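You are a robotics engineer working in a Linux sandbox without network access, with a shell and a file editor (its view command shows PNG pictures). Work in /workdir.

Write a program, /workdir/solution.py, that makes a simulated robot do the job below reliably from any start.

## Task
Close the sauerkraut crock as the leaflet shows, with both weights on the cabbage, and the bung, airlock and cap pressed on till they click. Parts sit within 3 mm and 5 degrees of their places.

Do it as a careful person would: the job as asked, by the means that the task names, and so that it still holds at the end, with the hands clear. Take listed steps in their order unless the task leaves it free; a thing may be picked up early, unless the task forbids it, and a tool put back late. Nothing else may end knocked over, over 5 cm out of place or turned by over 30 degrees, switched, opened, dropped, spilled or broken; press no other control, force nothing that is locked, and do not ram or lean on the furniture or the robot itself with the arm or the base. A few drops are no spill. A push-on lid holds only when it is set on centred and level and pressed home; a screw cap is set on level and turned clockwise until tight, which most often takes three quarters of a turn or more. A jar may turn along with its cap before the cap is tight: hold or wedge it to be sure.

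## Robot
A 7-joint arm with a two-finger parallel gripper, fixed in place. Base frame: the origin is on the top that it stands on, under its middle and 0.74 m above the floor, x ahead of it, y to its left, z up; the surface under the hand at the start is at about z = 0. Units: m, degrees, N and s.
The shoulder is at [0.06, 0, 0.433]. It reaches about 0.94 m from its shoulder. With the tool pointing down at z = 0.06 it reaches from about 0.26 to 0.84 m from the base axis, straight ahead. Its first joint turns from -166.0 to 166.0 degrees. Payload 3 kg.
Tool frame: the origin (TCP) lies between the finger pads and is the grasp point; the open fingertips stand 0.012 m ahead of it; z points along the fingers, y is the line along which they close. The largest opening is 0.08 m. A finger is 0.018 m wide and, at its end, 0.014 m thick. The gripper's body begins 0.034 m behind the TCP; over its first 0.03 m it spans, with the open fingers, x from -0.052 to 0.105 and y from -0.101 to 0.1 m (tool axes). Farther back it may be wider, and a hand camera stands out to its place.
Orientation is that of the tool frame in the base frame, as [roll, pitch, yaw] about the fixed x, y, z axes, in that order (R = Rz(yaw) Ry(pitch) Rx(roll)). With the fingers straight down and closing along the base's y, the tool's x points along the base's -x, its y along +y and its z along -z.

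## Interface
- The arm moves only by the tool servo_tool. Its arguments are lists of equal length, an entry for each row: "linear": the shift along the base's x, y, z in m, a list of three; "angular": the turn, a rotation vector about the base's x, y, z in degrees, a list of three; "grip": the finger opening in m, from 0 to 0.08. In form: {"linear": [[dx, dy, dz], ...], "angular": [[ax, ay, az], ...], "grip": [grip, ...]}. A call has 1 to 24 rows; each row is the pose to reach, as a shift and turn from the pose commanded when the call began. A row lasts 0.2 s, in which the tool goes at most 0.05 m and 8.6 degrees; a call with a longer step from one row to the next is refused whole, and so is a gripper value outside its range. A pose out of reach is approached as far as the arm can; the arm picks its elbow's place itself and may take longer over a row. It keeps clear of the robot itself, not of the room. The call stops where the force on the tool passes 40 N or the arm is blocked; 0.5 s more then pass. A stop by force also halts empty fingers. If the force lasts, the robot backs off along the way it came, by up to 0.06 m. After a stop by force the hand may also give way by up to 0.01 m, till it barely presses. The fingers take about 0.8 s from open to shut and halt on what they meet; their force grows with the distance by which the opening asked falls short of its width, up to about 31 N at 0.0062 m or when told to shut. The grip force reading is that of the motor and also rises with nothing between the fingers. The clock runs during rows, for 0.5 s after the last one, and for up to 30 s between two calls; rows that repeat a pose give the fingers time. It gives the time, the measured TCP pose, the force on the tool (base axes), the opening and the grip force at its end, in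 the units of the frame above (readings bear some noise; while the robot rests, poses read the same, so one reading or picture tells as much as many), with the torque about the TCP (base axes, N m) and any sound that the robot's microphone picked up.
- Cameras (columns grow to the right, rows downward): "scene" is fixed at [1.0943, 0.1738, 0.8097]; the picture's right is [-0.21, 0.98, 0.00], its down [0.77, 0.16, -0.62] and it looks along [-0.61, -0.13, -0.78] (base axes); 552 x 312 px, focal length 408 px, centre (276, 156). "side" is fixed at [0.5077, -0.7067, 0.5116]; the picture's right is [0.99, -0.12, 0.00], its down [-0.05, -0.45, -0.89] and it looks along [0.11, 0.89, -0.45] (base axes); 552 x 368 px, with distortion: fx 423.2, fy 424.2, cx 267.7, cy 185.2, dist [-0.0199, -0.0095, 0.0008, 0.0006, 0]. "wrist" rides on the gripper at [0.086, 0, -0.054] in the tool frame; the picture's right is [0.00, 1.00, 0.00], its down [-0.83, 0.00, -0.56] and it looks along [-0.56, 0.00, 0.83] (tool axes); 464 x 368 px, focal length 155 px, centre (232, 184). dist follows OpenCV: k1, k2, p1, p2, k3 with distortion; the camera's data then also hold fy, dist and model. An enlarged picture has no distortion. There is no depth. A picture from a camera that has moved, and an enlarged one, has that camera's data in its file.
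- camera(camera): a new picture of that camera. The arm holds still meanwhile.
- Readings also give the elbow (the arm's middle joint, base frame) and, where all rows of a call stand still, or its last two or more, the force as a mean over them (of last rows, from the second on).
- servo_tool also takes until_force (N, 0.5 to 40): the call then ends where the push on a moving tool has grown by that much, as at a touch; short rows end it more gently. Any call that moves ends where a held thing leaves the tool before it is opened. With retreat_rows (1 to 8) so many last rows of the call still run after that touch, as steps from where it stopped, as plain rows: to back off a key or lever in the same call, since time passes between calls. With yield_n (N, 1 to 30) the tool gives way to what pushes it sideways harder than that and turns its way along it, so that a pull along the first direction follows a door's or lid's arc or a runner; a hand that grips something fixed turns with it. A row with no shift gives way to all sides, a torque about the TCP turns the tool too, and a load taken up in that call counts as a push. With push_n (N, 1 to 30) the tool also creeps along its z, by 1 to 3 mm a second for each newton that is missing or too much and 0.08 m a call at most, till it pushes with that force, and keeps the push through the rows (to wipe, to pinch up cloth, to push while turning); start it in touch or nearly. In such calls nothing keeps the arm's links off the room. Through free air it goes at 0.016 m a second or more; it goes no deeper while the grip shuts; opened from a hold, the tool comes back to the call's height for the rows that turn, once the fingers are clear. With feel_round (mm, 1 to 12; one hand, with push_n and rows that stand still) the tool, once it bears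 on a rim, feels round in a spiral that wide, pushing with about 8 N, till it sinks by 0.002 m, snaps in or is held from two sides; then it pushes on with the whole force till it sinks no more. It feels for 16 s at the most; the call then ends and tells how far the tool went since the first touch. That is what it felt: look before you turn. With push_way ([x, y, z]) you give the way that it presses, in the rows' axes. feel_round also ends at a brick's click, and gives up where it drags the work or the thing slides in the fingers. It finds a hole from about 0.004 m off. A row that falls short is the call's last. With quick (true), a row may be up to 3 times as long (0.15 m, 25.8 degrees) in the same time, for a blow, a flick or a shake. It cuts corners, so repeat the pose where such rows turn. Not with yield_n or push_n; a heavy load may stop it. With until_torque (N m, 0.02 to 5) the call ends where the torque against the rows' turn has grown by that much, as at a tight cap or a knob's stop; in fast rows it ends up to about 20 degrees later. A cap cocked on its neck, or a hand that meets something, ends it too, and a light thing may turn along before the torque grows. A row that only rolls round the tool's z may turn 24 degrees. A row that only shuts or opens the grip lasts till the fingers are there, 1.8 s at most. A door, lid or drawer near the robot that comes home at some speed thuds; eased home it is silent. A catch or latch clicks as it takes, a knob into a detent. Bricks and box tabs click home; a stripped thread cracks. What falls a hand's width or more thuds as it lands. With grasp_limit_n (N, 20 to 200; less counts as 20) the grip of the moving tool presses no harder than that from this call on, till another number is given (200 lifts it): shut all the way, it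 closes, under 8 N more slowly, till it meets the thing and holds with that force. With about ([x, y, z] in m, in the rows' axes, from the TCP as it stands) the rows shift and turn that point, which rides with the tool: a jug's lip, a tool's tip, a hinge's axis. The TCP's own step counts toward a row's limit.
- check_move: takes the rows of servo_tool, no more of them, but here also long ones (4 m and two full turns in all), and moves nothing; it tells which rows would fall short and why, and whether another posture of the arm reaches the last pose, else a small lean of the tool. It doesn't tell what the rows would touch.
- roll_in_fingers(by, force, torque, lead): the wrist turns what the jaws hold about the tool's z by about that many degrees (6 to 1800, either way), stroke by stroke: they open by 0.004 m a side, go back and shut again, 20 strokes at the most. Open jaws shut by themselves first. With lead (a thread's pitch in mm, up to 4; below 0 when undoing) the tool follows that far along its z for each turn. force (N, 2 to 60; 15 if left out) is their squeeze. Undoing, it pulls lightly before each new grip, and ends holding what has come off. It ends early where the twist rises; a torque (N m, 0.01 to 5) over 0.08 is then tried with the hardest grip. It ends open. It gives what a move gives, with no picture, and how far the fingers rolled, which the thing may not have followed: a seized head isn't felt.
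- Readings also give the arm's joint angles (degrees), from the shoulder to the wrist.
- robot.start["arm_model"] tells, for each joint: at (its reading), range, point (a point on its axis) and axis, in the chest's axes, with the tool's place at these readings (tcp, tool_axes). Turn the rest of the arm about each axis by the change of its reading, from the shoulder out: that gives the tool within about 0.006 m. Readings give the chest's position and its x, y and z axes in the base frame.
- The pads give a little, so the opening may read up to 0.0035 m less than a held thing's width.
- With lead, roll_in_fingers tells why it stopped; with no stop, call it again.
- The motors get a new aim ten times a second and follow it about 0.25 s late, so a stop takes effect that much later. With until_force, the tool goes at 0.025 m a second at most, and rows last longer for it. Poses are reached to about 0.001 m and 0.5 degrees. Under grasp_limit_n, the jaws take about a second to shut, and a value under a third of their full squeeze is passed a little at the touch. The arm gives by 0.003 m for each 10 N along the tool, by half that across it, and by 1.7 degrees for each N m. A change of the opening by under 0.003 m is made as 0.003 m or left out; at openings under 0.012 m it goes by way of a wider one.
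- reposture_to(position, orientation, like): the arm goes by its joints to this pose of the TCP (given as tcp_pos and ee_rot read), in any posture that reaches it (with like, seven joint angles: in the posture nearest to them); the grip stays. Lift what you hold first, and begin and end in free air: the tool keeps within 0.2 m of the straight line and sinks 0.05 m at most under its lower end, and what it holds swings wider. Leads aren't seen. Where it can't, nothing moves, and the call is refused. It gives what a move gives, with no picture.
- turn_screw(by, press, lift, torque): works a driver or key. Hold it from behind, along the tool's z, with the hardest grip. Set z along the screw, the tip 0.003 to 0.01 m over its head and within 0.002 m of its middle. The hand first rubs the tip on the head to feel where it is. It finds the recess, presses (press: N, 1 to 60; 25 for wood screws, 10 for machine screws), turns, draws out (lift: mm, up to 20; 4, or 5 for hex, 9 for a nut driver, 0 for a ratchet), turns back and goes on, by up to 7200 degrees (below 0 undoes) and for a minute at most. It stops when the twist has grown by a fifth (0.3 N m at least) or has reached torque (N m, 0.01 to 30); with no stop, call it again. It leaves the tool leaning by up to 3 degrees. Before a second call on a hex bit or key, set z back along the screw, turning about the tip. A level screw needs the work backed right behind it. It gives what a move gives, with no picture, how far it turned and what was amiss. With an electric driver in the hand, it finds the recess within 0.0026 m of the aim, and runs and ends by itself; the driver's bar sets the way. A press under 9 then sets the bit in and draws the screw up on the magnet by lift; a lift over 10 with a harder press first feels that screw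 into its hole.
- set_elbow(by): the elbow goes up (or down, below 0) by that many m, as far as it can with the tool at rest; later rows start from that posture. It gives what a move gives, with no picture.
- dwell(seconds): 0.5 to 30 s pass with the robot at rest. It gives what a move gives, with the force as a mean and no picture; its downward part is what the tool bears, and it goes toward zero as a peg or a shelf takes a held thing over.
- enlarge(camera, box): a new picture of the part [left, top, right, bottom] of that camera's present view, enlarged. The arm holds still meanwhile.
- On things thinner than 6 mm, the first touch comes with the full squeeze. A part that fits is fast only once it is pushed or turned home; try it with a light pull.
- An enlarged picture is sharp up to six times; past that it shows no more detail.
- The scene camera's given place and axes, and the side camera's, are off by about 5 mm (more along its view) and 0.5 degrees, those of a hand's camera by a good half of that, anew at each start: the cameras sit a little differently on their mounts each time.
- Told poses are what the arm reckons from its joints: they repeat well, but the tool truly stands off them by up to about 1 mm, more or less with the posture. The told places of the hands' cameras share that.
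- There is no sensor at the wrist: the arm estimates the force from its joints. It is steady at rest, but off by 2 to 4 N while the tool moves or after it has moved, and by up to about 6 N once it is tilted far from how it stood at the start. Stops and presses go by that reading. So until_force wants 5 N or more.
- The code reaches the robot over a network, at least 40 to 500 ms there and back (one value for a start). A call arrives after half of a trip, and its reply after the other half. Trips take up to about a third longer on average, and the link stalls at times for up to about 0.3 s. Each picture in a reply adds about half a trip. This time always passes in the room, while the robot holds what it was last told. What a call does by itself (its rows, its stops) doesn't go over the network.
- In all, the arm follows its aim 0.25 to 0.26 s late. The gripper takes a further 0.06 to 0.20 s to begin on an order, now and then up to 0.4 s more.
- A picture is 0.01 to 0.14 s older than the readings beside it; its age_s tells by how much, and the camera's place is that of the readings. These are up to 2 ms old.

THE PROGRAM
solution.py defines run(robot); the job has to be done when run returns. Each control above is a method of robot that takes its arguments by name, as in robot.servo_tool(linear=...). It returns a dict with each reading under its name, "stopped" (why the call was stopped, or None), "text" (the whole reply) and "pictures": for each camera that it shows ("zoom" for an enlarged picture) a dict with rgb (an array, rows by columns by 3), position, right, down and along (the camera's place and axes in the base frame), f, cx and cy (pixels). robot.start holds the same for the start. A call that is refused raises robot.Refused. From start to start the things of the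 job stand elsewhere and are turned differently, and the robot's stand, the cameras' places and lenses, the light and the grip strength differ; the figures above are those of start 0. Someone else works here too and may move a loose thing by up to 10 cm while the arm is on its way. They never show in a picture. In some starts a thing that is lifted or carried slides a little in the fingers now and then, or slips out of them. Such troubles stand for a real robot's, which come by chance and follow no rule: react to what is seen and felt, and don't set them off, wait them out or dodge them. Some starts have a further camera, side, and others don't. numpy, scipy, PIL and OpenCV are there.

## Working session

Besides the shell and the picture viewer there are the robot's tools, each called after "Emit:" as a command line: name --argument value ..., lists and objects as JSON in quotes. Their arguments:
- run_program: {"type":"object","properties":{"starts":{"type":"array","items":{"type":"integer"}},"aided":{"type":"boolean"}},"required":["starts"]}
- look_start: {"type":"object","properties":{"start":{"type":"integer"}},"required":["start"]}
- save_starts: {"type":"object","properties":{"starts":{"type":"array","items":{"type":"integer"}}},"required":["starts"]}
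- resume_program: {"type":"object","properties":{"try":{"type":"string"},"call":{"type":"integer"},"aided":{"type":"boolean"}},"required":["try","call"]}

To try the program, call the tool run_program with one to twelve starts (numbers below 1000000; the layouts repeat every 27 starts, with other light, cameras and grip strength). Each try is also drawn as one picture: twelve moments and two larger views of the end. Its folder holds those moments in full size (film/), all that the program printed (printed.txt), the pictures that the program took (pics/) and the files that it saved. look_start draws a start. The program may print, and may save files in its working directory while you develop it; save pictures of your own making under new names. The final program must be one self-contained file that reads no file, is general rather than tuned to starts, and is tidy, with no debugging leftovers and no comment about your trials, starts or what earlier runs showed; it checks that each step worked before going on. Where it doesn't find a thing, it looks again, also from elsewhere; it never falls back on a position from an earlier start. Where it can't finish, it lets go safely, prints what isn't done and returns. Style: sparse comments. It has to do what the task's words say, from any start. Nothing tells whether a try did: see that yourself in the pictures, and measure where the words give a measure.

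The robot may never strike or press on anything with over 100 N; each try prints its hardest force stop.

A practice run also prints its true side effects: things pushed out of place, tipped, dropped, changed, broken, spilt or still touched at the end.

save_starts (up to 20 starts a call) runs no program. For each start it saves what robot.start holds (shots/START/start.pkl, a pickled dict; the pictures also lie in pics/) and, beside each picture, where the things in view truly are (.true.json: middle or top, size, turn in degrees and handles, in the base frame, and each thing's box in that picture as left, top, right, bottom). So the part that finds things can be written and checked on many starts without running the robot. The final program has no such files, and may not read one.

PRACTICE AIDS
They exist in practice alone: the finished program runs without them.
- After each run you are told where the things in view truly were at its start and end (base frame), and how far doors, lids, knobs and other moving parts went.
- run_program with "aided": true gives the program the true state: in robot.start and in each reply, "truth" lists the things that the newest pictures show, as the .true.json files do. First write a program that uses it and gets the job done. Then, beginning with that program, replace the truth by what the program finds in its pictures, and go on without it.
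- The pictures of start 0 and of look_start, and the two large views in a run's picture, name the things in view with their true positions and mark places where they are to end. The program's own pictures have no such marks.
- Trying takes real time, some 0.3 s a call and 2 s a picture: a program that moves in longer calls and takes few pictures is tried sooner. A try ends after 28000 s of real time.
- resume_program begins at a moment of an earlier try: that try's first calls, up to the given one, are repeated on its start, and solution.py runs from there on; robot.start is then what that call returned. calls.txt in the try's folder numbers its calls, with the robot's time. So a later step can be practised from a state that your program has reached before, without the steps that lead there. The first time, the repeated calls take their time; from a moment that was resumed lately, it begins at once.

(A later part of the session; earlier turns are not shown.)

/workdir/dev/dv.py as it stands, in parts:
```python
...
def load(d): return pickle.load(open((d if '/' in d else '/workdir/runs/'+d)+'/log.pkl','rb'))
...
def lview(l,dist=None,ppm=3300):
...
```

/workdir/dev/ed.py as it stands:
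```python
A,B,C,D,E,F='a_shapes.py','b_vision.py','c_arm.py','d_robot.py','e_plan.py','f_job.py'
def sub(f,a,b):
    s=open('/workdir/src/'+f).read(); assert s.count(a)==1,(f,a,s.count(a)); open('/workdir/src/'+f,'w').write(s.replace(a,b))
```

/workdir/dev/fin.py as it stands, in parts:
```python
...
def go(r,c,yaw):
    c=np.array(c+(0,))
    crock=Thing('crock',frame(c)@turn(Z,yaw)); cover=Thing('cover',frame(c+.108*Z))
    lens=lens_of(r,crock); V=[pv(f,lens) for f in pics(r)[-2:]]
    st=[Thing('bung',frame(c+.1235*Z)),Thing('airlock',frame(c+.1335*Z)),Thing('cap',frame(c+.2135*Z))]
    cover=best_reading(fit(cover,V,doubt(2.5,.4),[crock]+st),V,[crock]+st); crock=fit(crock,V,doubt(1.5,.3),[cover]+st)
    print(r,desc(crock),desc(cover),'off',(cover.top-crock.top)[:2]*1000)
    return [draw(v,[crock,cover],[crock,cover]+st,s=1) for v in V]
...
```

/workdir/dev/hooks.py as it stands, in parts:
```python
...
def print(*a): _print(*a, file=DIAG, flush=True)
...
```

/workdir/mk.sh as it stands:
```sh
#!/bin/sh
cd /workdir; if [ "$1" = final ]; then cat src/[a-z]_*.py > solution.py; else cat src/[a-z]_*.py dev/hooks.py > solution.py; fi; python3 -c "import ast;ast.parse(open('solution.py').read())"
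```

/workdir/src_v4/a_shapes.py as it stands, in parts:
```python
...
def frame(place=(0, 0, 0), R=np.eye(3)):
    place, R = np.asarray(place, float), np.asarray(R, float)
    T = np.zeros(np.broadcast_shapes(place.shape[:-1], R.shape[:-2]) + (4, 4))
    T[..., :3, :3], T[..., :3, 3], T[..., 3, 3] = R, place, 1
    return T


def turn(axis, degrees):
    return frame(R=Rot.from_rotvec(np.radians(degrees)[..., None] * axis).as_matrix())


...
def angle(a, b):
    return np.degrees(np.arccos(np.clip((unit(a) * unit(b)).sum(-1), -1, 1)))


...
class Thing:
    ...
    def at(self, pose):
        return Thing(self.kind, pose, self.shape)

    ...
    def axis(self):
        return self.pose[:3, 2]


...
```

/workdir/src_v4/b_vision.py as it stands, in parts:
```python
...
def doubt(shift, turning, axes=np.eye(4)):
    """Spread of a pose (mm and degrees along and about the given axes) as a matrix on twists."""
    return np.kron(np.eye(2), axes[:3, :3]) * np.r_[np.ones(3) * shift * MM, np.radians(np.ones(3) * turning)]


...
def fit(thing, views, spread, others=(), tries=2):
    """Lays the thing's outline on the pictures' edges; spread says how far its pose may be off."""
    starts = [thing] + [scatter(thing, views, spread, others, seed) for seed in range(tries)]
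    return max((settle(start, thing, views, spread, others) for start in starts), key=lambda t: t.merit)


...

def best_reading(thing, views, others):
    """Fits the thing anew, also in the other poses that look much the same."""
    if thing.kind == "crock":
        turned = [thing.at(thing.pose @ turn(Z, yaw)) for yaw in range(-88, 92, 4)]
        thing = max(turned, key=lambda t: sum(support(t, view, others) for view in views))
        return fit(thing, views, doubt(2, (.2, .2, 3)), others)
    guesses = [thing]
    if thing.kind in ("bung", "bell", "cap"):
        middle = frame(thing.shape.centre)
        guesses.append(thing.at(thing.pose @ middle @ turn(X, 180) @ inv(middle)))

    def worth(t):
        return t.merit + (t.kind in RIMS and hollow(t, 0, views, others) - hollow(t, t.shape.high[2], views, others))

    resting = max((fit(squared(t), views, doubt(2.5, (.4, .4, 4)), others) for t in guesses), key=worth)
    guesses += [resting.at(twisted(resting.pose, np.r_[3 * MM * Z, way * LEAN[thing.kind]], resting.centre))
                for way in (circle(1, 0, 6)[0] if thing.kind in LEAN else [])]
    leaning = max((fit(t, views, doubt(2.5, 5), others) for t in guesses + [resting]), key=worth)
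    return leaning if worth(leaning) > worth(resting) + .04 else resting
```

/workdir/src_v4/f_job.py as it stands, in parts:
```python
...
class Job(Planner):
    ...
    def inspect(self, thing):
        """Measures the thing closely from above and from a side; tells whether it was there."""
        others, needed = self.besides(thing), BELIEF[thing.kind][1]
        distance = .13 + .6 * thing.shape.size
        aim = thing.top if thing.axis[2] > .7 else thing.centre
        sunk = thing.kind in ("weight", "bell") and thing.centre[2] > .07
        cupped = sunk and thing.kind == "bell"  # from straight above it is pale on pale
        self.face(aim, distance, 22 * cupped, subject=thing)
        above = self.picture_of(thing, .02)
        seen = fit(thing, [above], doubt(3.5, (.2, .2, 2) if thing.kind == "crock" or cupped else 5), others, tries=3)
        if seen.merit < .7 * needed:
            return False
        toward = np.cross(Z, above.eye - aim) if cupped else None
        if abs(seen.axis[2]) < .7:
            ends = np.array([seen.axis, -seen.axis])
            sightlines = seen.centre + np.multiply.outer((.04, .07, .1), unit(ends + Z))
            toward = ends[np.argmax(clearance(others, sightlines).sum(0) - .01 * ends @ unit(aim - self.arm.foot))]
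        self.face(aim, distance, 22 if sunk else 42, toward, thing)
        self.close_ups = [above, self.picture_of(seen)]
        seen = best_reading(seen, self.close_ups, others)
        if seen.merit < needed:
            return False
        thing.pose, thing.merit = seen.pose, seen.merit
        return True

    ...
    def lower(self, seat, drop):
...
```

```bash
cd /workdir; cmp solution.py final_v4.py && echo final in place; python3 - <<'EOF'
import glob,re,json,numpy as np
rows=[]
for d in sorted(glob.glob('runs/*/diag.txt')):
    s=open(d).read()
    m=re.search(r'calibrate: \[([^\]]*)\]',s)
    if not m: continue
    l=[float(x) for x in m[1].split()]
    def ez(k):
        v=[float(x.split()[2]) for x in re.findall(r'inspect: True %s .*?err\[([^\]]*)\]'%k,s)]
        return np.median(v) if v else np.nan
    f=json.load(open(sorted(glob.glob(d[:-8]+'pics/*wrist.json'))[0]))['f']
    rows.append((l[2],d.split('/')[1][:15],f,ez('cover'),ez('weight'),ez('bung'),ez('cap')))
seen=set()
for r in sorted(rows):
    k=r[1].split('start')[1]
    if k in seen: continue
    seen.add(k); print('%5.1f %-15s f%.1f cover %.1f w %.1f bung %.1f cap %.1f'%r)
EOF
```

```text
final in place
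 -8.1 028_start644969 f155.0 cover -3.1 w -3.0 bung -0.5 cap -0.8
 -4.4 014_start19     f155.0 cover -1.1 w -0.9 bung 0.5 cap -0.1
 -4.3 017_start112    f155.0 cover -0.8 w -0.2 bung 1.0 cap -0.2
 -3.8 017_start165    f155.0 cover -1.2 w -1.3 bung 0.2 cap -0.8
 -3.7 016_start9      f155.0 cover -1.1 w -0.8 bung 0.8 cap -0.7
 -3.5 016_start40     f155.0 cover -0.6 w -1.2 bung 0.5 cap -0.3
 -3.0 012_start10     f155.0 cover -0.6 w -0.1 bung 1.0 cap -0.2
 -2.6 012_start11     f155.0 cover -0.4 w -0.2 bung 1.2 cap 0.1
 -2.5 016_start91     f155.0 cover -1.4 w -0.9 bung 0.5 cap -0.4
 -2.4 012_start1      f155.0 cover -0.5 w -0.6 bung 1.0 cap 0.0
 -2.4 017_start142    f155.0 cover -1.1 w -0.7 bung 0.6 cap -0.1
 -2.2 017_start123    f155.0 cover -1.2 w -1.2 bung 0.5 cap -0.4
 -1.3 016_start60     f155.0 cover -0.8 w -0.8 bung 0.8 cap 0.2
 -1.1 014_start17     f155.0 cover -0.6 w -0.3 bung 1.1 cap -0.3
 -0.9 010_start0      f155.0 cover -0.4 w 0.2 bung 1.0 cap 0.5
 -0.8 022_start21     f155.0 cover -0.6 w -0.1 bung 0.7 cap 0.0
 -0.5 013_start8      f155.0 cover -1.0 w -0.8 bung 0.6 cap -0.4
 -0.2 012_start4      f155.0 cover -0.9 w -0.7 bung 1.2 cap -0.4
 -0.1 014_start16     f155.0 cover -1.3 w -1.1 bung 0.7 cap 0.0
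  0.3 014_start13     f155.0 cover -0.8 w -0.6 bung 0.6 cap -0.4
  0.7 017_start143    f155.0 cover -0.9 w -0.4 bung 0.6 cap -0.6
  0.8 017_start108    f155.0 cover -1.2 w -0.7 bung 0.6 cap -0.5
  0.9 014_start18     f155.0 cover -0.7 w -0.8 bung 0.9 cap -0.6
  1.2 012_start7      f155.0 cover -0.1 w 1.1 bung 1.7 cap nan
  1.6 017_start119    f155.0 cover -0.3 w 0.3 bung 0.9 cap 0.1
  2.1 010_start2      f155.0 cover -1.1 w -1.0 bung 0.8 cap 0.2
  2.1 010_start6      f155.0 cover -1.2 w -1.4 bung 0.5 cap -0.2
  2.2 019_start24     f155.0 cover -0.8 w -0.5 bung 0.3 cap -0.3
  2.4 017_start178    f155.0 cover -0.9 w -0.6 bung 0.6 cap -0.3
  2.6 016_start56     f155.0 cover -0.7 w -0.2 bung 1.0 cap 0.0
  3.2 028_start951537 f155.0 cover -0.9 w -0.6 bung 0.8 cap -0.5
  3.4 019_start1081   f155.0 cover -0.6 w -0.3 bung 0.7 cap 0.0
  3.6 013_start3      f155.0 cover -1.1 w -0.8 bung 0.4 cap -1.0
  3.6 014_start14     f155.0 cover -0.3 w 0.1 bung 1.6 cap nan
  4.1 012_start15     f155.0 cover 0.9 w -0.1 bung 1.1 cap nan
  5.2 014_start12     f155.0 cover -0.6 w 0.1 bung 0.6 cap 0.2
  6.2 013_start5      f155.0 cover -0.9 w -0.6 bung 0.7 cap 0.0
```

```bash
cd /workdir; grep -v "slide dev\|vantage\|bear_down\|correct" runs/028_start951537/diag.txt | cut -c1-150 | awk '/airlock|Trying|push|lower|heard/' | tail -26
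```

```text
    airlock c[536.1 150.   19. ] az141 tilt90.1 m0.67 err[0.1 1.  0. ] tilt90
  #67 p23 lower: let go at [0.1 0.  0. ] from seat [0s]
  #112 p35 lower: let go at [0.2 0.4 0. ] from seat [0s]
  #155 p46 lower: let go at [ 0.1 -0.   0. ] from seat [0s]
  #188 p54 lower: let go at [-0.9 -0.4  0. ] from seat [0s]
     #211 servo_tool z=163.3 F=[-7.6  0.2 24.6]  ['heard: snap']
  #225 p61 inspect: True airlock c[535.7 149.7  19.2] az141 tilt90.0 m0.77 err[-0.3  0.7  0.2] tilt90 [3s]
  #225 p61 choose_grip: airlock none (state 4) [3s]
  #225 p61 choose_grip: airlock none (state 5) [3s]
  #233 p61 push: [ 82.1 -22.    0. ] [0s]
  #238 p63 inspect: True airlock c[610.1 122.7  18.6] az126 tilt90.0 m0.74 err[0.1 0.7 0.6] tilt90 [3s]
  #238 p63 choose_grip: airlock lean 35 roll 0 beta 125 s 4 off 2 open 24 room 4.1 (state 6) [9s]
  #258 p66 lower: let go at [ 0.3 -0.3  0. ] from seat [0s]
  #263 p68 inspect: True airlock c[ 402.4 -118.8   26.8] az161 tilt90.0 m0.84 err[-0.6  0.2  0.8] tilt90 [3s]
  #263 p68 choose_grip: airlock lean 20 roll 0 beta 70 s 53 off 0 open 52 room 4.8 (state 7) [2s]
Trying again: the airlock stopped 15 mm short of its place.
Trying again: the airlock stopped 14 mm short of its place.
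  #323 p81 lower: let go at [0.4 0.2 0. ] from seat [0s]
  #329 p83 inspect: True airlock c[483.1  73.7 179.1] az-169 tilt0.0 m0.79 err[0.1 0.7 0.1] tilt0 [2s]
     #343 servo_tool z=233.5 F=[-3.3  0.3 15.5]  ['heard: snap']
  #350 p86 inspect: True airlock c[483.1  73.9 177.9] az-169 tilt0.1 m0.80 err[0.1 0.9 0.9] tilt0 [2s]
  #382 p93 lower: let go at [0.2 0.  0. ] from seat [0s]
  #414 p101 lower: let go at [0.2 0.3 0. ] from seat [0s]
     #431 servo_tool z=236.7 F=[-3.3 -0.8 12.6]  ['heard: snap']
```

```bash
cd /workdir; awk '/#263 p68 choose_grip/,/#329 p83/' runs/028_start951537/diag.txt | cut -c1-170; grep -c "stopped .* short" runs/*/diag.txt runs/*/printed.txt | grep -v ":0" | tr '\n' ' '; grep -h "stopped .* short" runs/01[4-9]*/diag.txt runs/02*/diag.txt runs/*/printed.txt | sort | uniq -c
```

```text
  #263 p68 choose_grip: airlock lean 20 roll 0 beta 70 s 53 off 0 open 52 room 4.8 (state 7) [2s]
  #275 p70 measure_held: o[-50.   -0.5  17.2] axis[ 70.3   0.2 -19.7] m0.71  err[-0.7  0.4  0.6] tilt90 [1s]
  #275 p70 pick: width 36.7 [1s]
  #280 p70 vantage: [-19.9  13.4  40. ] [0s]
  #282 p71 sight: [ 0.2 -0.2  0. ] m0.66 83 err[-0.7  0.5  1. ] tilt0 [1s]
  #283 p72 measure_held: o[-50.   -0.3  17. ] axis[ 70.4   0.2 -19.6] m0.74  err[-0.1 -0.4  0.3] tilt1 [0s]
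  #285 p73 measure_held: o[-49.9   0.   17.2] axis[ 70.3  -0.1 -19.7] m0.67  err[ 0.3 -0.1  0.5] tilt1 [0s]
     slide dev [ 0.7 -0.9  0.4] rot [-0.1  0.2 -0.1] F [ 0.6  0.3 -0.8]
     slide dev [ 0.2 -0.  -0.2] rot [ 0.1 -0.1  0. ] F [ 0.7  0.3 -2.1]
     slide dev [ 0.1 -0.1 -0. ] rot [ 0.1 -0.1 -0.1] F [ 0.8  0.3 -2.1]
     #289 servo_tool z=201.7 F=[ 0.5  0.3 -1.6] stopped in row 10: the force on the tool changed by as much as was asked; the commanded pose now lies on the r []
     slide dev [ 0.7 -0.5 17.4] rot [ 0.  -0.3 -0.1] F [ 0.5  0.3 -1.6]
     slide dev [-1.8  0.9  0.1] rot [-0.   0.2 -0.1] F [ 2.   0.4 -2.4]
Trying again: the airlock stopped 15 mm short of its place.
  #294 p74 follow_crock: crock c[484.5  73.4  58. ] az-34 tilt0.1 m0.82 err[-0.5  0.4  0. ] tilt0 [1s]
  #296 p74 vantage: [-23.6  -4.4  40. ] [0s]
  #298 p75 sight: [-0.   0.3 -0. ] m0.71 83 err[ 0.3 -0.2  1. ] tilt0 [1s]
  #299 p76 measure_held: o[-49.9   0.1  17.2] axis[ 70.3  -0.1 -19.7] m0.72  err[1.  0.3 0. ] tilt1 [0s]
  #301 p77 measure_held: o[-49.9   0.2  17.2] axis[ 70.3  -0.2 -19.7] m0.70  err[0.3 0.5 0.3] tilt1 [1s]
     slide dev [ 0.2 -0.3 -0.2] rot [ 0.  -0.  -0.1] F [-1.4  0.1 -0.9]
     slide dev [ 0.7  0.7 -0.6] rot [ 0. -0.  0.] F [-1.1 -0.7 -1.6]
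     slide dev [-0.6  0.4  0.9] rot [ 0.  -0.1 -0.1] F [ 0.4 -0.8 -3.5]
     #305 servo_tool z=201.3 F=[-1.3 -0.1 -0.9] stopped in row 10: the force on the tool changed by as much as was asked; the commanded pose now lies on the r []
     slide dev [ 0.9 -0.2 17. ] rot [ 0.  -0.1  0. ] F [-1.3 -0.1 -0.9]
     slide dev [-1.4  0.1  0.6] rot [-0.   0.4 -0.1] F [ 1.2 -1.1 -2.8]
Trying again: the airlock stopped 14 mm short of its place.
  #310 p78 follow_crock: crock c[484.5  73.4  58. ] az-34 tilt0.1 m0.82 err[-0.5  0.4  0. ] tilt0 [1s]
  #312 p78 vantage: [-23.6  -4.5  40. ] [0s]
  #314 p79 sight: [-0.1 -0.1  0. ] m0.73 83 err[0.2 0.7 1. ] tilt0 [1s]
  #315 p80 measure_held: o[-49.9   0.2  17.2] axis[ 70.3  -0.2 -19.7] m0.72  err[1.1 0.3 1.1] tilt1 [1s]
  #317 p81 measure_held: o[-49.9   0.2  17.2] axis[ 70.3  -0.2 -19.7] m0.70  err[1.1 0.5 0.6] tilt1 [0s]
     slide dev [1.3 0.7 0.5] rot [ 0.3 -0.2 -0.1] F [-1.  -0.3 -2.8]
     slide dev [-0.2 -0.2 -0.1] rot [-0.3 -0.1 -0.1] F [-1.3 -1.4 -2.1]
     slide dev [-0.5  0.2 -0.1] rot [ 0.3  0.  -0.1] F [-0.5 -0.8 -1.4]
     #321 servo_tool z=187.6 F=[-0.8  0.   0.4] stopped in row 22: the force on the tool changed by as much as was asked; the commanded pose now lies on the r []
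     slide dev [0.4 0.2 3.3] rot [ 0.3 -0.1 -0.1] F [-0.8  0.   0.4]
  #323 p81 lower: let go at [0.4 0.2 0. ] from seat [0s]
  #329 p83 inspect: True airlock c[483.1  73.7 179.1] az-169 tilt0.0 m0.79 err[0.1 0.7 0.1] tilt0 [2s]
runs/014_start13/diag.txt:11 runs/014_start15/diag.txt:3 runs/017_start108/diag.txt:1 runs/019_start1081/diag.txt:1 runs/019_start21/diag.txt:1 runs/022_start13/diag.txt:4 runs/028_start951537/diag.txt:2 runs/008_start6/printed.txt:1 runs/009_start6/printed.txt:2 runs/018_start20/printed.txt:1 runs/024_start539680/printed.txt:1 runs/027_start376351/printed.txt:1 runs/027_start951537/printed.txt:1       1 Giving up: the cap stopped 8 mm short of its place.
      2 Trying again: the airlock stopped 14 mm short of its place.
      4 Trying again: the airlock stopped 15 mm short of its place.
      1 Trying again: the airlock stopped 17 mm short of its place.
      4 Trying again: the bell stopped 12 mm short of its place.
      1 Trying again: the bell stopped 24 mm short of its place.
      1 Trying again: the bell stopped 25 mm short of its place.
      1 Trying again: the bell stopped 26 mm short of its place.
      2 Trying again: the bung stopped 14 mm short of its place.
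      1 Trying again: the bung stopped 5 mm short of its place.
      2 Trying again: the cap stopped 5 mm short of its place.
      4 Trying again: the cap stopped 7 mm short of its place.
      5 Trying again: the cap stopped 8 mm short of its place.
      1 the bung stopped 13 mm short of its place
```

```bash
cd /workdir; cat > /tmp/e3.py <<'EOF'
import sys; sys.path.insert(0,'dev')
from ed import *
sub(F, '''        seen = fit(thing, [above], doubt(3.5, (.2, .2, 2) if thing.kind == "crock" or cupped else 5), others, tries=3)
''', '''        spread = doubt(3.5, (.2, .2, 2) if thing.kind == "crock" or cupped else 5)
        seen = max((fit(t, [above], spread, others, tries=3) for t in lookalikes(thing)), key=lambda t: t.merit)
''')
sub(B, '''def best_reading(''', '''def lookalikes(thing):
    """The poses that a look from afar may have mistaken for this one: a lying bung seems square."""
    yaws = (0, 90, 180, 270) if thing.kind == "bung" and abs(thing.axis[2]) < .7 else (0,)
    return [thing.at(frame(thing.centre) @ turn(Z, yaw) @ frame(-thing.centre) @ thing.pose) for yaw in yaws]


def best_reading(''')
EOF
python3 /tmp/e3.py; cd dev; export OMP_NUM_THREADS=1; python3 - <<'EOF'
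from dv import *
n=0
for d in sorted(glob.glob('/workdir/runs/0[12]*/log.pkl'))[::-1]:
    L=pickle.load(open(d,'rb'))
    for l in L:
        T=[t for t in l['truth'] or [] if t['name']=='rubber bung']
        if l['tag']=='inspect' and l.get('fit',('',))[0]=='bung' and T and T[0]['tilt']>60 and l['fit'][2]>.6:
            t0=Thing('bung',l['fit'][1]); v=lview(l); out=[]
            for wrong in (0,93,180,-87):
                g=t0.at(frame(t0.centre+(.001,-.001,.002))@turn(Z,wrong)@frame(-t0.centre)@t0.pose)
                s=max((fit(t,[v],doubt(3.5,5),tries=3) for t in lookalikes(g)),key=lambda t:t.merit)
                out.append('%.0f/%.2f'%(angle(s.axis,t0.axis),s.merit))
            print(d.split('/')[-2],out); n+=1; break
    if n>=14: break
EOF
```

```text
028_start644969 ['0/0.95', '0/0.95', '0/0.95', '0/0.95']
022_start11 ['0/0.92', '0/0.92', '0/0.92', '0/0.92']
017_start123 ['1/0.91', '1/0.91', '1/0.91', '1/0.91']
017_start119 ['1/0.92', '1/0.92', '1/0.92', '1/0.92']
014_start17 ['2/0.89', '2/0.90', '2/0.89', '2/0.90']
014_start15 ['1/0.91', '1/0.91', '1/0.91', '1/0.91']
013_start15 ['1/0.92', '1/0.92', '1/0.92', '1/0.92']
012_start15 ['0/0.93', '0/0.93', '0/0.93', '0/0.93']
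012_start11 ['1/0.92', '1/0.92', '1/0.92', '1/0.92']
```

```bash
cd /workdir; ./mk.sh final; rm -rf src_v5; cp -r src src_v5; cp solution.py final_v5.py; awk 'length>120' solution.py; grep -n "open(\|pickle\|truth\|import " solution.py; diff final_v4.py solution.py
```

```text
6:import itertools
7:from contextlib import suppress
9:import cv2
10:import numpy as np
11:from scipy.linalg import block_diag
12:from scipy.spatial import ConvexHull
13:from scipy.spatial.transform import Rotation as Rot
602a603,608
> def lookalikes(thing):
>     """The poses that a look from afar may have mistaken for this one: a lying bung seems square."""
>     yaws = (0, 90, 180, 270) if thing.kind == "bung" and abs(thing.axis[2]) < .7 else (0,)
>     return [thing.at(frame(thing.centre) @ turn(Z, yaw) @ frame(-thing.centre) @ thing.pose) for yaw in yaws]
> 
> 
1249c1255,1256
<         seen = fit(thing, [above], doubt(3.5, (.2, .2, 2) if thing.kind == "crock" or cupped else 5), others, tries=3)
---
>         spread = doubt(3.5, (.2, .2, 2) if thing.kind == "crock" or cupped else 5)
>         seen = max((fit(t, [above], spread, others, tries=3) for t in lookalikes(thing)), key=lambda t: t.merit)
```

Emit:
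run_program --starts '[420341,790297,393088,843713,899901,459438,30803,333335,540300,837190]'

```text
start 420341: the program ran to its end; ended at 770 s after 438 calls; force stops 0; side effects: none; picture: runs/029_start420341/film.png
truly, at the start (base frame, m): sauerkraut crock middle [0.267, 0.472, 0.058], turned -172.0 degrees; half moon weight middle [0.429, 0.135, 0.02], turned -116.0 degrees; half moon weight middle [0.391, 0.305, 0.024], turned -178.0 degrees; wooden crock cover middle [0.262, 0.25, 0.025], turned 90.0 degrees; airlock bell middle [0.291, 0.61, 0.029], turned -105.0 degrees; rubber bung middle [0.366, 0.628, 0.022], turned -33.0 degrees; clear airlock middle [0.289, 0.716, 0.027], turned -81.0 degrees; airlock dust cap middle [0.434, 0.6, 0.011], turned -88.0 degrees; crock lid board middle [0.33, 0.25, 0.004], turned 90.0 degrees
truly, at the end (base frame, m): sauerkraut crock middle [0.267, 0.472, 0.058], turned -172.0 degrees; half moon weight middle [0.299, 0.477, 0.088], turned 9.0 degrees; half moon weight middle [0.236, 0.469, 0.088], turned -172.0 degrees; wooden crock cover middle [0.267, 0.472, 0.125], turned 128.0 degrees; airlock bell middle [0.266, 0.473, 0.193], turned -66.0 degrees; rubber bung middle [0.267, 0.472, 0.137], turned -24.0 degrees; clear airlock middle [0.267, 0.472, 0.177], turned 128.0 degrees; airlock dust cap middle [0.267, 0.472, 0.219], turned -65.0 degrees
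Trying again: the airlock stopped 16 mm short of its place.
Trying again: the airlock stopped 18 mm short of its place.
Trying again: the airlock stopped 18 mm short of its place.
The crock is closed.

start 790297: the program ran to its end; ended at 837 s after 430 calls; force stops 0; side effects: none; picture: runs/029_start790297/film.png
truly, at the start (base frame, m): sauerkraut crock middle [0.239, 0.455, 0.058], turned 91.0 degrees; half moon weight middle [0.424, 0.182, 0.024], turned -56.0 degrees; half moon weight middle [0.36, 0.296, 0.024], turned 90.0 degrees; wooden crock cover middle [0.212, 0.25, 0.025], turned 90.0 degrees; airlock bell middle [0.325, 0.552, 0.011], turned -2.0 degrees; rubber bung middle [0.292, 0.696, 0.022], turned -153.0 degrees; clear airlock middle [0.143, 0.691, 0.019], turned -3.0 degrees; airlock dust cap middle [0.216, 0.593, 0.011], turned 66.0 degrees; crock lid board middle [0.28, 0.25, 0.004], turned 90.0 degrees
truly, at the end (base frame, m): sauerkraut crock middle [0.322, 0.438, 0.058], turned 90.0 degrees; half moon weight middle [0.322, 0.406, 0.088], turned -90.0 degrees; half moon weight middle [0.322, 0.47, 0.088], turned 91.0 degrees; wooden crock cover middle [0.322, 0.438, 0.125], turned 29.0 degrees; airlock bell middle [0.322, 0.437, 0.193], turned -149.0 degrees; rubber bung middle [0.322, 0.438, 0.137], turned -170.0 degrees; clear airlock middle [0.322, 0.438, 0.177], turned -177.0 degrees; airlock dust cap middle [0.322, 0.438, 0.219], turned 20.0 degrees
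Trying again: the crock is not seen where it was.
The crock is closed.

start 393088: the program ran to its end; ended at 802 s after 409 calls; force stops 0; side effects: none; picture: runs/029_start393088/film.png
truly, at the start (base frame, m): sauerkraut crock middle [0.565, 0.094, 0.058], turned 46.0 degrees; half moon weight middle [0.433, -0.148, 0.024], turned -137.0 degrees; half moon weight middle [0.525, -0.104, 0.024], turned -130.0 degrees; wooden crock cover middle [0.366, -0.008, 0.025], turned 43.0 degrees; airlock bell middle [0.626, 0.281, 0.011], turned 53.0 degrees; rubber bung middle [0.675, 0.222, 0.022], turned -97.0 degrees; clear airlock middle [0.794, 0.402, 0.019], turned -133.0 degrees; airlock dust cap middle [0.764, 0.212, 0.014], turned 45.0 degrees; crock lid board middle [0.412, -0.058, 0.004], turned 43.0 degrees; crock leaflet middle [0.389, 0.316, 0.133], turned 45.0 degrees; airlock board middle [0.711, 0.216, 0.014], turned 45.0 degrees
truly, at the end (base frame, m): sauerkraut crock middle [0.565, 0.094, 0.058], turned 46.0 degrees; half moon weight middle [0.543, 0.071, 0.088], turned -134.0 degrees; half moon weight middle [0.587, 0.116, 0.088], turned 46.0 degrees; wooden crock cover middle [0.565, 0.094, 0.125], turned -14.0 degrees; airlock bell middle [0.565, 0.093, 0.193], turned 42.0 degrees; rubber bung middle [0.565, 0.094, 0.137], turned -115.0 degrees; clear airlock middle [0.565, 0.094, 0.177], turned -11.0 degrees; airlock dust cap middle [0.565, 0.094, 0.219], turned 46.0 degrees
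The crock is closed.

start 843713: the program ran to its end; ended at 684 s after 368 calls; force stops 0; side effects: none; picture: runs/029_start843713/film.png
truly, at the start (base frame, m): sauerkraut crock middle [0.454, 0.197, 0.058], turned 37.0 degrees; half moon weight middle [0.377, -0.138, 0.024], turned 156.0 degrees; half moon weight middle [0.429, -0.01, 0.024], turned 45.0 degrees; wooden crock cover middle [0.291, 0.062, 0.025], turned 45.0 degrees; airlock bell middle [0.587, 0.29, 0.029], turned 45.0 degrees; rubber bung middle [0.55, 0.348, 0.014], turned 47.0 degrees; clear airlock middle [0.661, 0.362, 0.027], turned 180.0 degrees; airlock dust cap middle [0.711, 0.25, 0.014], turned -111.0 degrees; crock lid board middle [0.339, 0.014, 0.004], turned 45.0 degrees; airlock board middle [0.64, 0.287, 0.014], turned 45.0 degrees
truly, at the end (base frame, m): sauerkraut crock middle [0.454, 0.197, 0.058], turned 37.0 degrees; half moon weight middle [0.429, 0.179, 0.088], turned -143.0 degrees; half moon weight middle [0.48, 0.217, 0.088], turned 38.0 degrees; wooden crock cover middle [0.454, 0.196, 0.125], turned -38.0 degrees; airlock bell middle [0.454, 0.196, 0.193], turned 67.0 degrees; rubber bung middle [0.454, 0.196, 0.137], turned 114.0 degrees; clear airlock middle [0.454, 0.196, 0.177], turned 22.0 degrees; airlock dust cap middle [0.454, 0.196, 0.219], turned -105.0 degrees
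truly, parts that move: kitchen scale tare button slides from 0 (shut) to 2 (open) mm: -0 at the start, -0 to -0 on the way, -0 at the end
The crock is closed.

start 899901: the program ran to its end; ended at 711 s after 364 calls; force stops 0; side effects: none; picture: runs/029_start899901/film.png
truly, at the start (base frame, m): sauerkraut crock middle [0.365, 0.411, 0.058], turned -83.0 degrees; half moon weight middle [0.415, 0.153, 0.024], turned -88.0 degrees; half moon weight middle [0.413, 0.245, 0.024], turned 92.0 degrees; wooden crock cover middle [0.266, 0.195, 0.025], turned 92.0 degrees; airlock bell middle [0.33, 0.562, 0.029], turned -124.0 degrees; rubber bung middle [0.39, 0.57, 0.022], turned 90.0 degrees; clear airlock middle [0.276, 0.575, 0.027], turned 81.0 degrees; airlock dust cap middle [0.411, 0.68, 0.012], turned 33.0 degrees; crock lid board middle [0.334, 0.197, 0.004], turned 92.0 degrees; crock leaflet middle [0.057, 0.436, 0.133], turned 87.0 degrees; airlock board middle [0.35, 0.605, 0.014], turned 90.0 degrees
truly, at the end (base frame, m): sauerkraut crock middle [0.365, 0.411, 0.058], turned -83.0 degrees; half moon weight middle [0.368, 0.38, 0.088], turned -83.0 degrees; half moon weight middle [0.361, 0.444, 0.088], turned 97.0 degrees; wooden crock cover middle [0.365, 0.41, 0.125], turned 22.0 degrees; airlock bell middle [0.365, 0.41, 0.193], turned -131.0 degrees; rubber bung middle [0.365, 0.41, 0.137], turned 82.0 degrees; clear airlock middle [0.365, 0.41, 0.177], turned 110.0 degrees; airlock dust cap middle [0.365, 0.41, 0.219], turned 12.0 degrees
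The crock is closed.

start 459438: the program ran to its end; ended at 658 s after 366 calls; force stops 0; side effects: none; picture: runs/029_start459438/film.png
truly, at the start (base frame, m): sauerkraut crock middle [0.395, 0.38, 0.058], turned 12.0 degrees; half moon weight middle [0.241, 0.638, 0.024], turned 86.0 degrees; half moon weight middle [0.235, 0.546, 0.024], turned -94.0 degrees; wooden crock cover middle [0.386, 0.582, 0.025], turned -94.0 degrees; airlock bell middle [0.314, 0.211, 0.029], turned 57.0 degrees; rubber bung middle [0.26, 0.23, 0.022], turned -90.0 degrees; clear airlock middle [0.414, 0.214, 0.019], turned 1.0 degrees; airlock dust cap middle [0.265, 0.138, 0.014], turned -42.0 degrees; airlock board middle [0.3, 0.195, 0.014], turned -90.0 degrees; crock leaflet middle [0.615, 0.455, 0.133], turned -89.0 degrees
truly, at the end (base frame, m): sauerkraut crock middle [0.395, 0.38, 0.058], turned 12.0 degrees; half moon weight middle [0.426, 0.388, 0.088], turned 12.0 degrees; half moon weight middle [0.364, 0.374, 0.088], turned -169.0 degrees; wooden crock cover middle [0.396, 0.378, 0.125], turned -112.0 degrees; airlock bell middle [0.395, 0.38, 0.193], turned 85.0 degrees; rubber bung middle [0.396, 0.378, 0.137], turned -18.0 degrees; clear airlock middle [0.396, 0.378, 0.177], turned 16.0 degrees; airlock dust cap middle [0.396, 0.378, 0.219], turned 75.0 degrees
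The crock is closed.

start 30803: the program ran to its end; ended at 753 s after 402 calls; force stops 0; side effects: none; picture: runs/029_start30803/film.png
truly, at the start (base frame, m): sauerkraut crock middle [0.498, 0.05, 0.058], turned -139.0 degrees; half moon weight middle [0.643, 0.35, 0.021], turned -123.0 degrees; half moon weight middle [0.561, 0.222, 0.024], turned -135.0 degrees; wooden crock cover middle [0.699, 0.15, 0.025], turned -135.0 degrees; airlock bell middle [0.398, -0.035, 0.029], turned 131.0 degrees; rubber bung middle [0.346, -0.021, 0.022], turned -135.0 degrees; clear airlock middle [0.267, -0.24, 0.019], turned 49.0 degrees; airlock dust cap middle [0.269, -0.062, 0.014], turned -177.0 degrees
truly, at the end (base frame, m): sauerkraut crock middle [0.498, 0.05, 0.058], turned -139.0 degrees; half moon weight middle [0.522, 0.072, 0.088], turned 41.0 degrees; half moon weight middle [0.474, 0.029, 0.088], turned -139.0 degrees; wooden crock cover middle [0.499, 0.051, 0.125], turned -139.0 degrees; airlock bell middle [0.499, 0.051, 0.193], turned 113.0 degrees; rubber bung middle [0.499, 0.051, 0.137], turned -33.0 degrees; clear airlock middle [0.499, 0.051, 0.177], turned -34.0 degrees; airlock dust cap middle [0.499, 0.051, 0.219], turned 103.0 degrees
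The crock is closed.

start 333335: the program ran to its end; ended at 685 s after 356 calls; force stops 0; side effects: none; picture: runs/029_start333335/film.png
truly, at the start (base frame, m): sauerkraut crock middle [0.299, 0.461, 0.058], turned 13.0 degrees; half moon weight middle [0.383, 0.157, 0.022], turned 104.0 degrees; half moon weight middle [0.36, 0.296, 0.024], turned 90.0 degrees; wooden crock cover middle [0.212, 0.25, 0.025], turned 90.0 degrees; airlock bell middle [0.421, 0.639, 0.021], turned -38.0 degrees; rubber bung middle [0.19, 0.605, 0.014], turned -87.0 degrees; clear airlock middle [0.26, 0.69, 0.054], turned 90.0 degrees; airlock dust cap middle [0.335, 0.707, 0.014], turned -72.0 degrees; crock leaflet middle [-0.012, 0.46, 0.133], turned 95.0 degrees
truly, at the end (base frame, m): sauerkraut crock middle [0.299, 0.461, 0.058], turned 13.0 degrees; half moon weight middle [0.329, 0.468, 0.088], turned 13.0 degrees; half moon weight middle [0.268, 0.453, 0.088], turned -167.0 degrees; wooden crock cover middle [0.299, 0.46, 0.125], turned 178.0 degrees; airlock bell middle [0.298, 0.46, 0.193], turned -39.0 degrees; rubber bung middle [0.299, 0.46, 0.137], turned -93.0 degrees; clear airlock middle [0.299, 0.46, 0.177], turned 73.0 degrees; airlock dust cap middle [0.299, 0.46, 0.219], turned -75.0 degrees
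The crock is closed.

start 540300: the program ran to its end; ended at 917 s after 463 calls; force stops 0; side effects: none; picture: runs/029_start540300/film.png
truly, at the start (base frame, m): sauerkraut crock middle [0.485, 0.073, 0.058], turned -34.0 degrees; half moon weight middle [0.363, -0.146, 0.024], turned -135.0 degrees; half moon weight middle [0.429, -0.081, 0.024], turned 45.0 degrees; wooden crock cover middle [0.291, -0.008, 0.025], turned 45.0 degrees; airlock bell middle [0.543, 0.277, 0.011], turned 35.0 degrees; rubber bung middle [0.643, 0.163, 0.022], turned 45.0 degrees; clear airlock middle [0.536, 0.149, 0.019], turned -129.0 degrees; airlock dust cap middle [0.68, 0.233, 0.014], turned 172.0 degrees; crock lid board middle [0.339, -0.057, 0.004], turned 45.0 degrees; airlock board middle [0.64, 0.216, 0.014], turned 45.0 degrees; crock leaflet middle [0.286, 0.289, 0.133], turned 49.0 degrees
truly, at the end (base frame, m): sauerkraut crock middle [0.485, 0.073, 0.058], turned -34.0 degrees; half moon weight middle [0.511, 0.055, 0.088], turned -34.0 degrees; half moon weight middle [0.458, 0.091, 0.088], turned 146.0 degrees; wooden crock cover middle [0.485, 0.074, 0.125], turned 161.0 degrees; airlock bell middle [0.485, 0.074, 0.193], turned 91.0 degrees; rubber bung middle [0.485, 0.074, 0.137], turned 41.0 degrees; clear airlock middle [0.485, 0.074, 0.177], turned -154.0 degrees; airlock dust cap middle [0.485, 0.074, 0.219], turned 153.0 degrees
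Trying again: the airlock stopped 17 mm short of its place.
Trying again: the airlock stopped 17 mm short of its place.
The crock is closed.

start 837190: the program ran to its end; ended at 801 s after 385 calls; force stops 0; side effects: none; picture: runs/029_start837190/film.png
truly, at the start (base frame, m): sauerkraut crock middle [0.321, 0.458, 0.058], turned 97.0 degrees; half moon weight middle [0.426, 0.147, 0.021], turned 110.0 degrees; half moon weight middle [0.41, 0.296, 0.024], turned 90.0 degrees; wooden crock cover middle [0.262, 0.25, 0.025], turned 90.0 degrees; airlock bell middle [0.289, 0.621, 0.029], turned 85.0 degrees; rubber bung middle [0.355, 0.614, 0.022], turned 169.0 degrees; clear airlock middle [0.275, 0.688, 0.027], turned 6.0 degrees; airlock dust cap middle [0.43, 0.707, 0.012], turned 66.0 degrees; crock lid board middle [0.33, 0.25, 0.004], turned 90.0 degrees; crock leaflet middle [0.037, 0.464, 0.133], turned 84.0 degrees
truly, at the end (base frame, m): sauerkraut crock middle [0.321, 0.458, 0.058], turned 97.0 degrees; half moon weight middle [0.324, 0.426, 0.088], turned -84.0 degrees; half moon weight middle [0.317, 0.489, 0.088], turned 96.0 degrees; wooden crock cover middle [0.32, 0.456, 0.125], turned 81.0 degrees; airlock bell middle [0.321, 0.456, 0.193], turned 87.0 degrees; rubber bung middle [0.32, 0.456, 0.137], turned 159.0 degrees; clear airlock middle [0.32, 0.456, 0.177], turned -154.0 degrees; airlock dust cap middle [0.32, 0.456, 0.219], turned 87.0 degrees
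Trying again: the hand met something on its way to the airlock.
The crock is closed.
```

```bash
cd /workdir/dev; cmp ../solution.py ../final_v5.py && echo final in place; export OMP_NUM_THREADS=1; python3 -c "
from fin import *
go('029_start459438',(.395,.38),12); go('029_start837190',(.321,.458),97)
"; cd ..; for s in 459438 837190; do tail -9 runs/029_start$s/calls.txt | tr '\n' ';'; echo; done; python3 - <<'EOF'
for s in ('420341','540300'):
    L=[l.split() for l in open(f'/workdir/runs/029_start{s}/calls.txt') if l[0].isdigit()]
    k=''.join(l[3][0] for l in L)
    import re
    print(s,[(L[m.start()+4][0],round(float(L[m.start()+4][1])-float(L[m.start()+3][1]),1)) for m in re.finditer(r'(?=essssss)',k)])
EOF
```

```text
final in place
029_start459438 crock c[395.  379.4  57.9] az9.7 tilt0.0 yaw12.0 m0.81 cover c[395.5 378.3 123.7] az96.7 tilt0.1 yaw0.0 m0.88 off [ 0.44 -1.09]
029_start837190 crock c[321.  457.   57.3] az-78.0 tilt0.0 yaw97.0 m0.66 cover c[321.  455.9 123.1] az102.3 tilt0.2 yaw0.0 m0.83 off [-0.09 -1.  ]
358 630.2 s enlarge;359 638.0 s reposture_to;360 639.6 s reposture_to;361 639.7 s enlarge;362 642.6 s reposture_to;363 644.2 s reposture_to;364 645.2 s reposture_to;365 645.4 s enlarge;366 657.6 s reposture_to;
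377 773.7 s reposture_to;378 774.1 s enlarge;379 782.0 s reposture_to;380 783.9 s reposture_to;381 784.3 s enlarge;382 787.1 s reposture_to;383 789.0 s reposture_to;384 789.4 s enlarge;385 800.7 s reposture_to;
420341 [('52', 5.4), ('98', 5.4), ('140', 3.5), ('173', 3.8), ('187', 0.8), ('230', 2.3), ('246', 2.2), ('262', 2.4), ('274', 1.9), ('307', 5.2), ('322', 0.8), ('367', 5.6), ('399', 3.3), ('414', 0.8)]
540300 [('63', 5.4), ('110', 5.5), ('152', 3.7), ('184', 3.9), ('200', 0.9), ('251', 2.3), ('285', 2.5), ('301', 2.4), ('317', 5.1), ('332', 0.9), ('375', 5.4), ('409', 3.3), ('424', 0.9)]
```

View /workdir/runs/029_start790297/film.png

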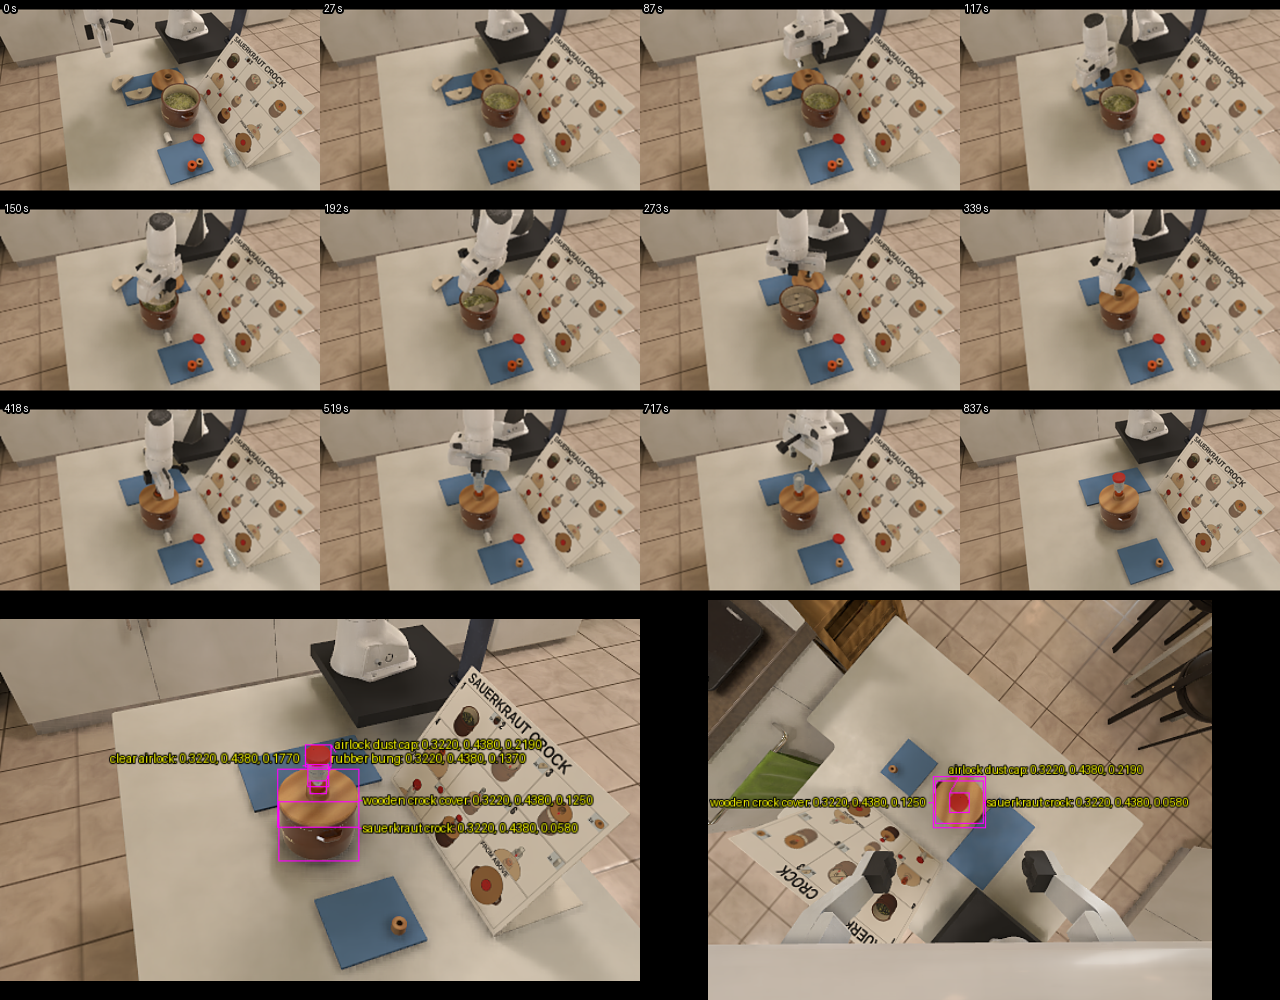

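```bash
cd /workdir; cat > solution.py <<'EOF'
import numpy as np
def run(robot):
    s = robot.start; p = np.array(s['tcp_pos']); print(str(s.get('stopped'))[:90], s['ft_force'])
    r = robot.servo_tool(linear=[[0, 0, 0]], angular=[[0, 0, 0]], grip=[0], push_n=9, push_way=[0, 0, -1], feel_round=3)
    print(np.round((r['tcp_pos'] - p) * 1000, 1), np.round(np.array(r['ee_rot']) - s['ee_rot'], 1), r['ft_force'], r['t'] - s['t'], r['stopped'])
    print([l for l in r['text'].splitlines() if 'fe' in l.lower() or 'heard' in l][:3])
    t = robot.camera(camera='scene').get('truth') or []
    print([(x['name'], x['centre'], x['tilt']) for x in t if x['name'] in ('clear airlock', 'rubber bung', 'sauerkraut crock')])
EOF
```

```text
(no output)
```

Emit:
resume_program --try "029_start420341" --call 230 --aided true

```text
start 420341: the program ran to its end; ended at 442 s after 2 calls; force stops 0; side effects: kraut lock is still touched; picture: runs/030_start420341/film.png
truly, at the start (base frame, m): sauerkraut crock middle [0.267, 0.472, 0.058], turned -172.0 degrees; half moon weight middle [0.429, 0.135, 0.02], turned -116.0 degrees; half moon weight middle [0.391, 0.305, 0.024], turned -178.0 degrees; wooden crock cover middle [0.262, 0.25, 0.025], turned 90.0 degrees; airlock bell middle [0.291, 0.61, 0.029], turned -105.0 degrees; rubber bung middle [0.366, 0.628, 0.022], turned -33.0 degrees; clear airlock middle [0.289, 0.716, 0.027], turned -81.0 degrees; airlock dust cap middle [0.434, 0.6, 0.011], turned -88.0 degrees; crock lid board middle [0.33, 0.25, 0.004], turned 90.0 degrees
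truly, at the end (base frame, m): sauerkraut crock middle [0.267, 0.472, 0.058], turned -172.0 degrees; half moon weight middle [0.299, 0.477, 0.088], turned 9.0 degrees; half moon weight middle [0.236, 0.469, 0.088], turned -172.0 degrees; wooden crock cover middle [0.266, 0.472, 0.125], turned 128.0 degrees; airlock bell middle [0.291, 0.61, 0.029], turned -105.0 degrees; rubber bung middle [0.266, 0.472, 0.137], turned -24.0 degrees; clear airlock middle [0.266, 0.473, 0.179], turned 114.0 degrees; airlock dust cap middle [0.434, 0.6, 0.011], turned -88.0 degrees; crock leaflet middle [0.04, 0.46, 0.133], turned 90.0 degrees; airlock board middle [0.35, 0.655, 0.014], turned 90.0 degrees; crock lid board middle [0.33, 0.25, 0.004], turned 90.0 degrees
stopped in row 9: the force on the tool changed by as much as was asked; the commanded pos [2.7, 1.8, 1.3]
[  0.2   0.5 -15. ] [-0.1  0.   0.1] [3.3, 0.8, 5.5] 3.099999999999966 stopped in row 1: it sank and bears again, or is held from two sides; the commanded pose is now the measured one
[]
[('sauerkraut crock', [0.267, 0.472, 0.058], 0), ('rubber bung', [0.266, 0.472, 0.137], 0), ('clear airlock', [0.266, 0.473, 0.179], 2)]
```

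Emit:
resume_program --try "029_start540300" --call 285 --aided true

```text
start 540300: the program ran to its end; ended at 624 s after 2 calls; force stops 0; side effects: kraut lock is still touched; picture: runs/031_start540300/film.png
truly, at the start (base frame, m): sauerkraut crock middle [0.485, 0.073, 0.058], turned -34.0 degrees; half moon weight middle [0.363, -0.146, 0.024], turned -135.0 degrees; half moon weight middle [0.429, -0.081, 0.024], turned 45.0 degrees; wooden crock cover middle [0.291, -0.008, 0.025], turned 45.0 degrees; airlock bell middle [0.543, 0.277, 0.011], turned 35.0 degrees; rubber bung middle [0.643, 0.163, 0.022], turned 45.0 degrees; clear airlock middle [0.536, 0.149, 0.019], turned -129.0 degrees; airlock dust cap middle [0.68, 0.233, 0.014], turned 172.0 degrees; crock lid board middle [0.339, -0.057, 0.004], turned 45.0 degrees; airlock board middle [0.64, 0.216, 0.014], turned 45.0 degrees; crock leaflet middle [0.286, 0.289, 0.133], turned 49.0 degrees
truly, at the end (base frame, m): sauerkraut crock middle [0.485, 0.073, 0.058], turned -35.0 degrees; half moon weight middle [0.511, 0.055, 0.088], turned -35.0 degrees; half moon weight middle [0.458, 0.091, 0.088], turned 145.0 degrees; wooden crock cover middle [0.486, 0.074, 0.125], turned 164.0 degrees; airlock bell middle [0.543, 0.277, 0.011], turned 35.0 degrees; rubber bung middle [0.486, 0.074, 0.137], turned 44.0 degrees; clear airlock middle [0.487, 0.075, 0.179], turned 161.0 degrees; airlock dust cap middle [0.683, 0.235, 0.014], turned 173.0 degrees; crock lid board middle [0.339, -0.057, 0.004], turned 45.0 degrees; airlock board middle [0.644, 0.218, 0.014], turned 46.0 degrees; crock leaflet middle [0.286, 0.289, 0.133], turned 49.0 degrees
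stopped in row 9: the force on the tool changed by as much as was asked; the commanded pos [-0.7, 1.6, -1.9]
[  2.4   2.4 -14.7] [ 1.4 -0.2 -0.6] [-0.5, 0.3, 0.1] 11.799999999999955 stopped in row 1: it sank and bears again, or is held from two sides; the commanded pose is now the measured one
[]
[('sauerkraut crock', [0.485, 0.073, 0.058], 0), ('rubber bung', [0.486, 0.074, 0.137], 0), ('clear airlock', [0.487, 0.075, 0.179], 2)]
```

```bash
cd /workdir; cp solution.py dev/exp_feel.py; cp final_v5.py solution.py
```

```text
(no output)
```

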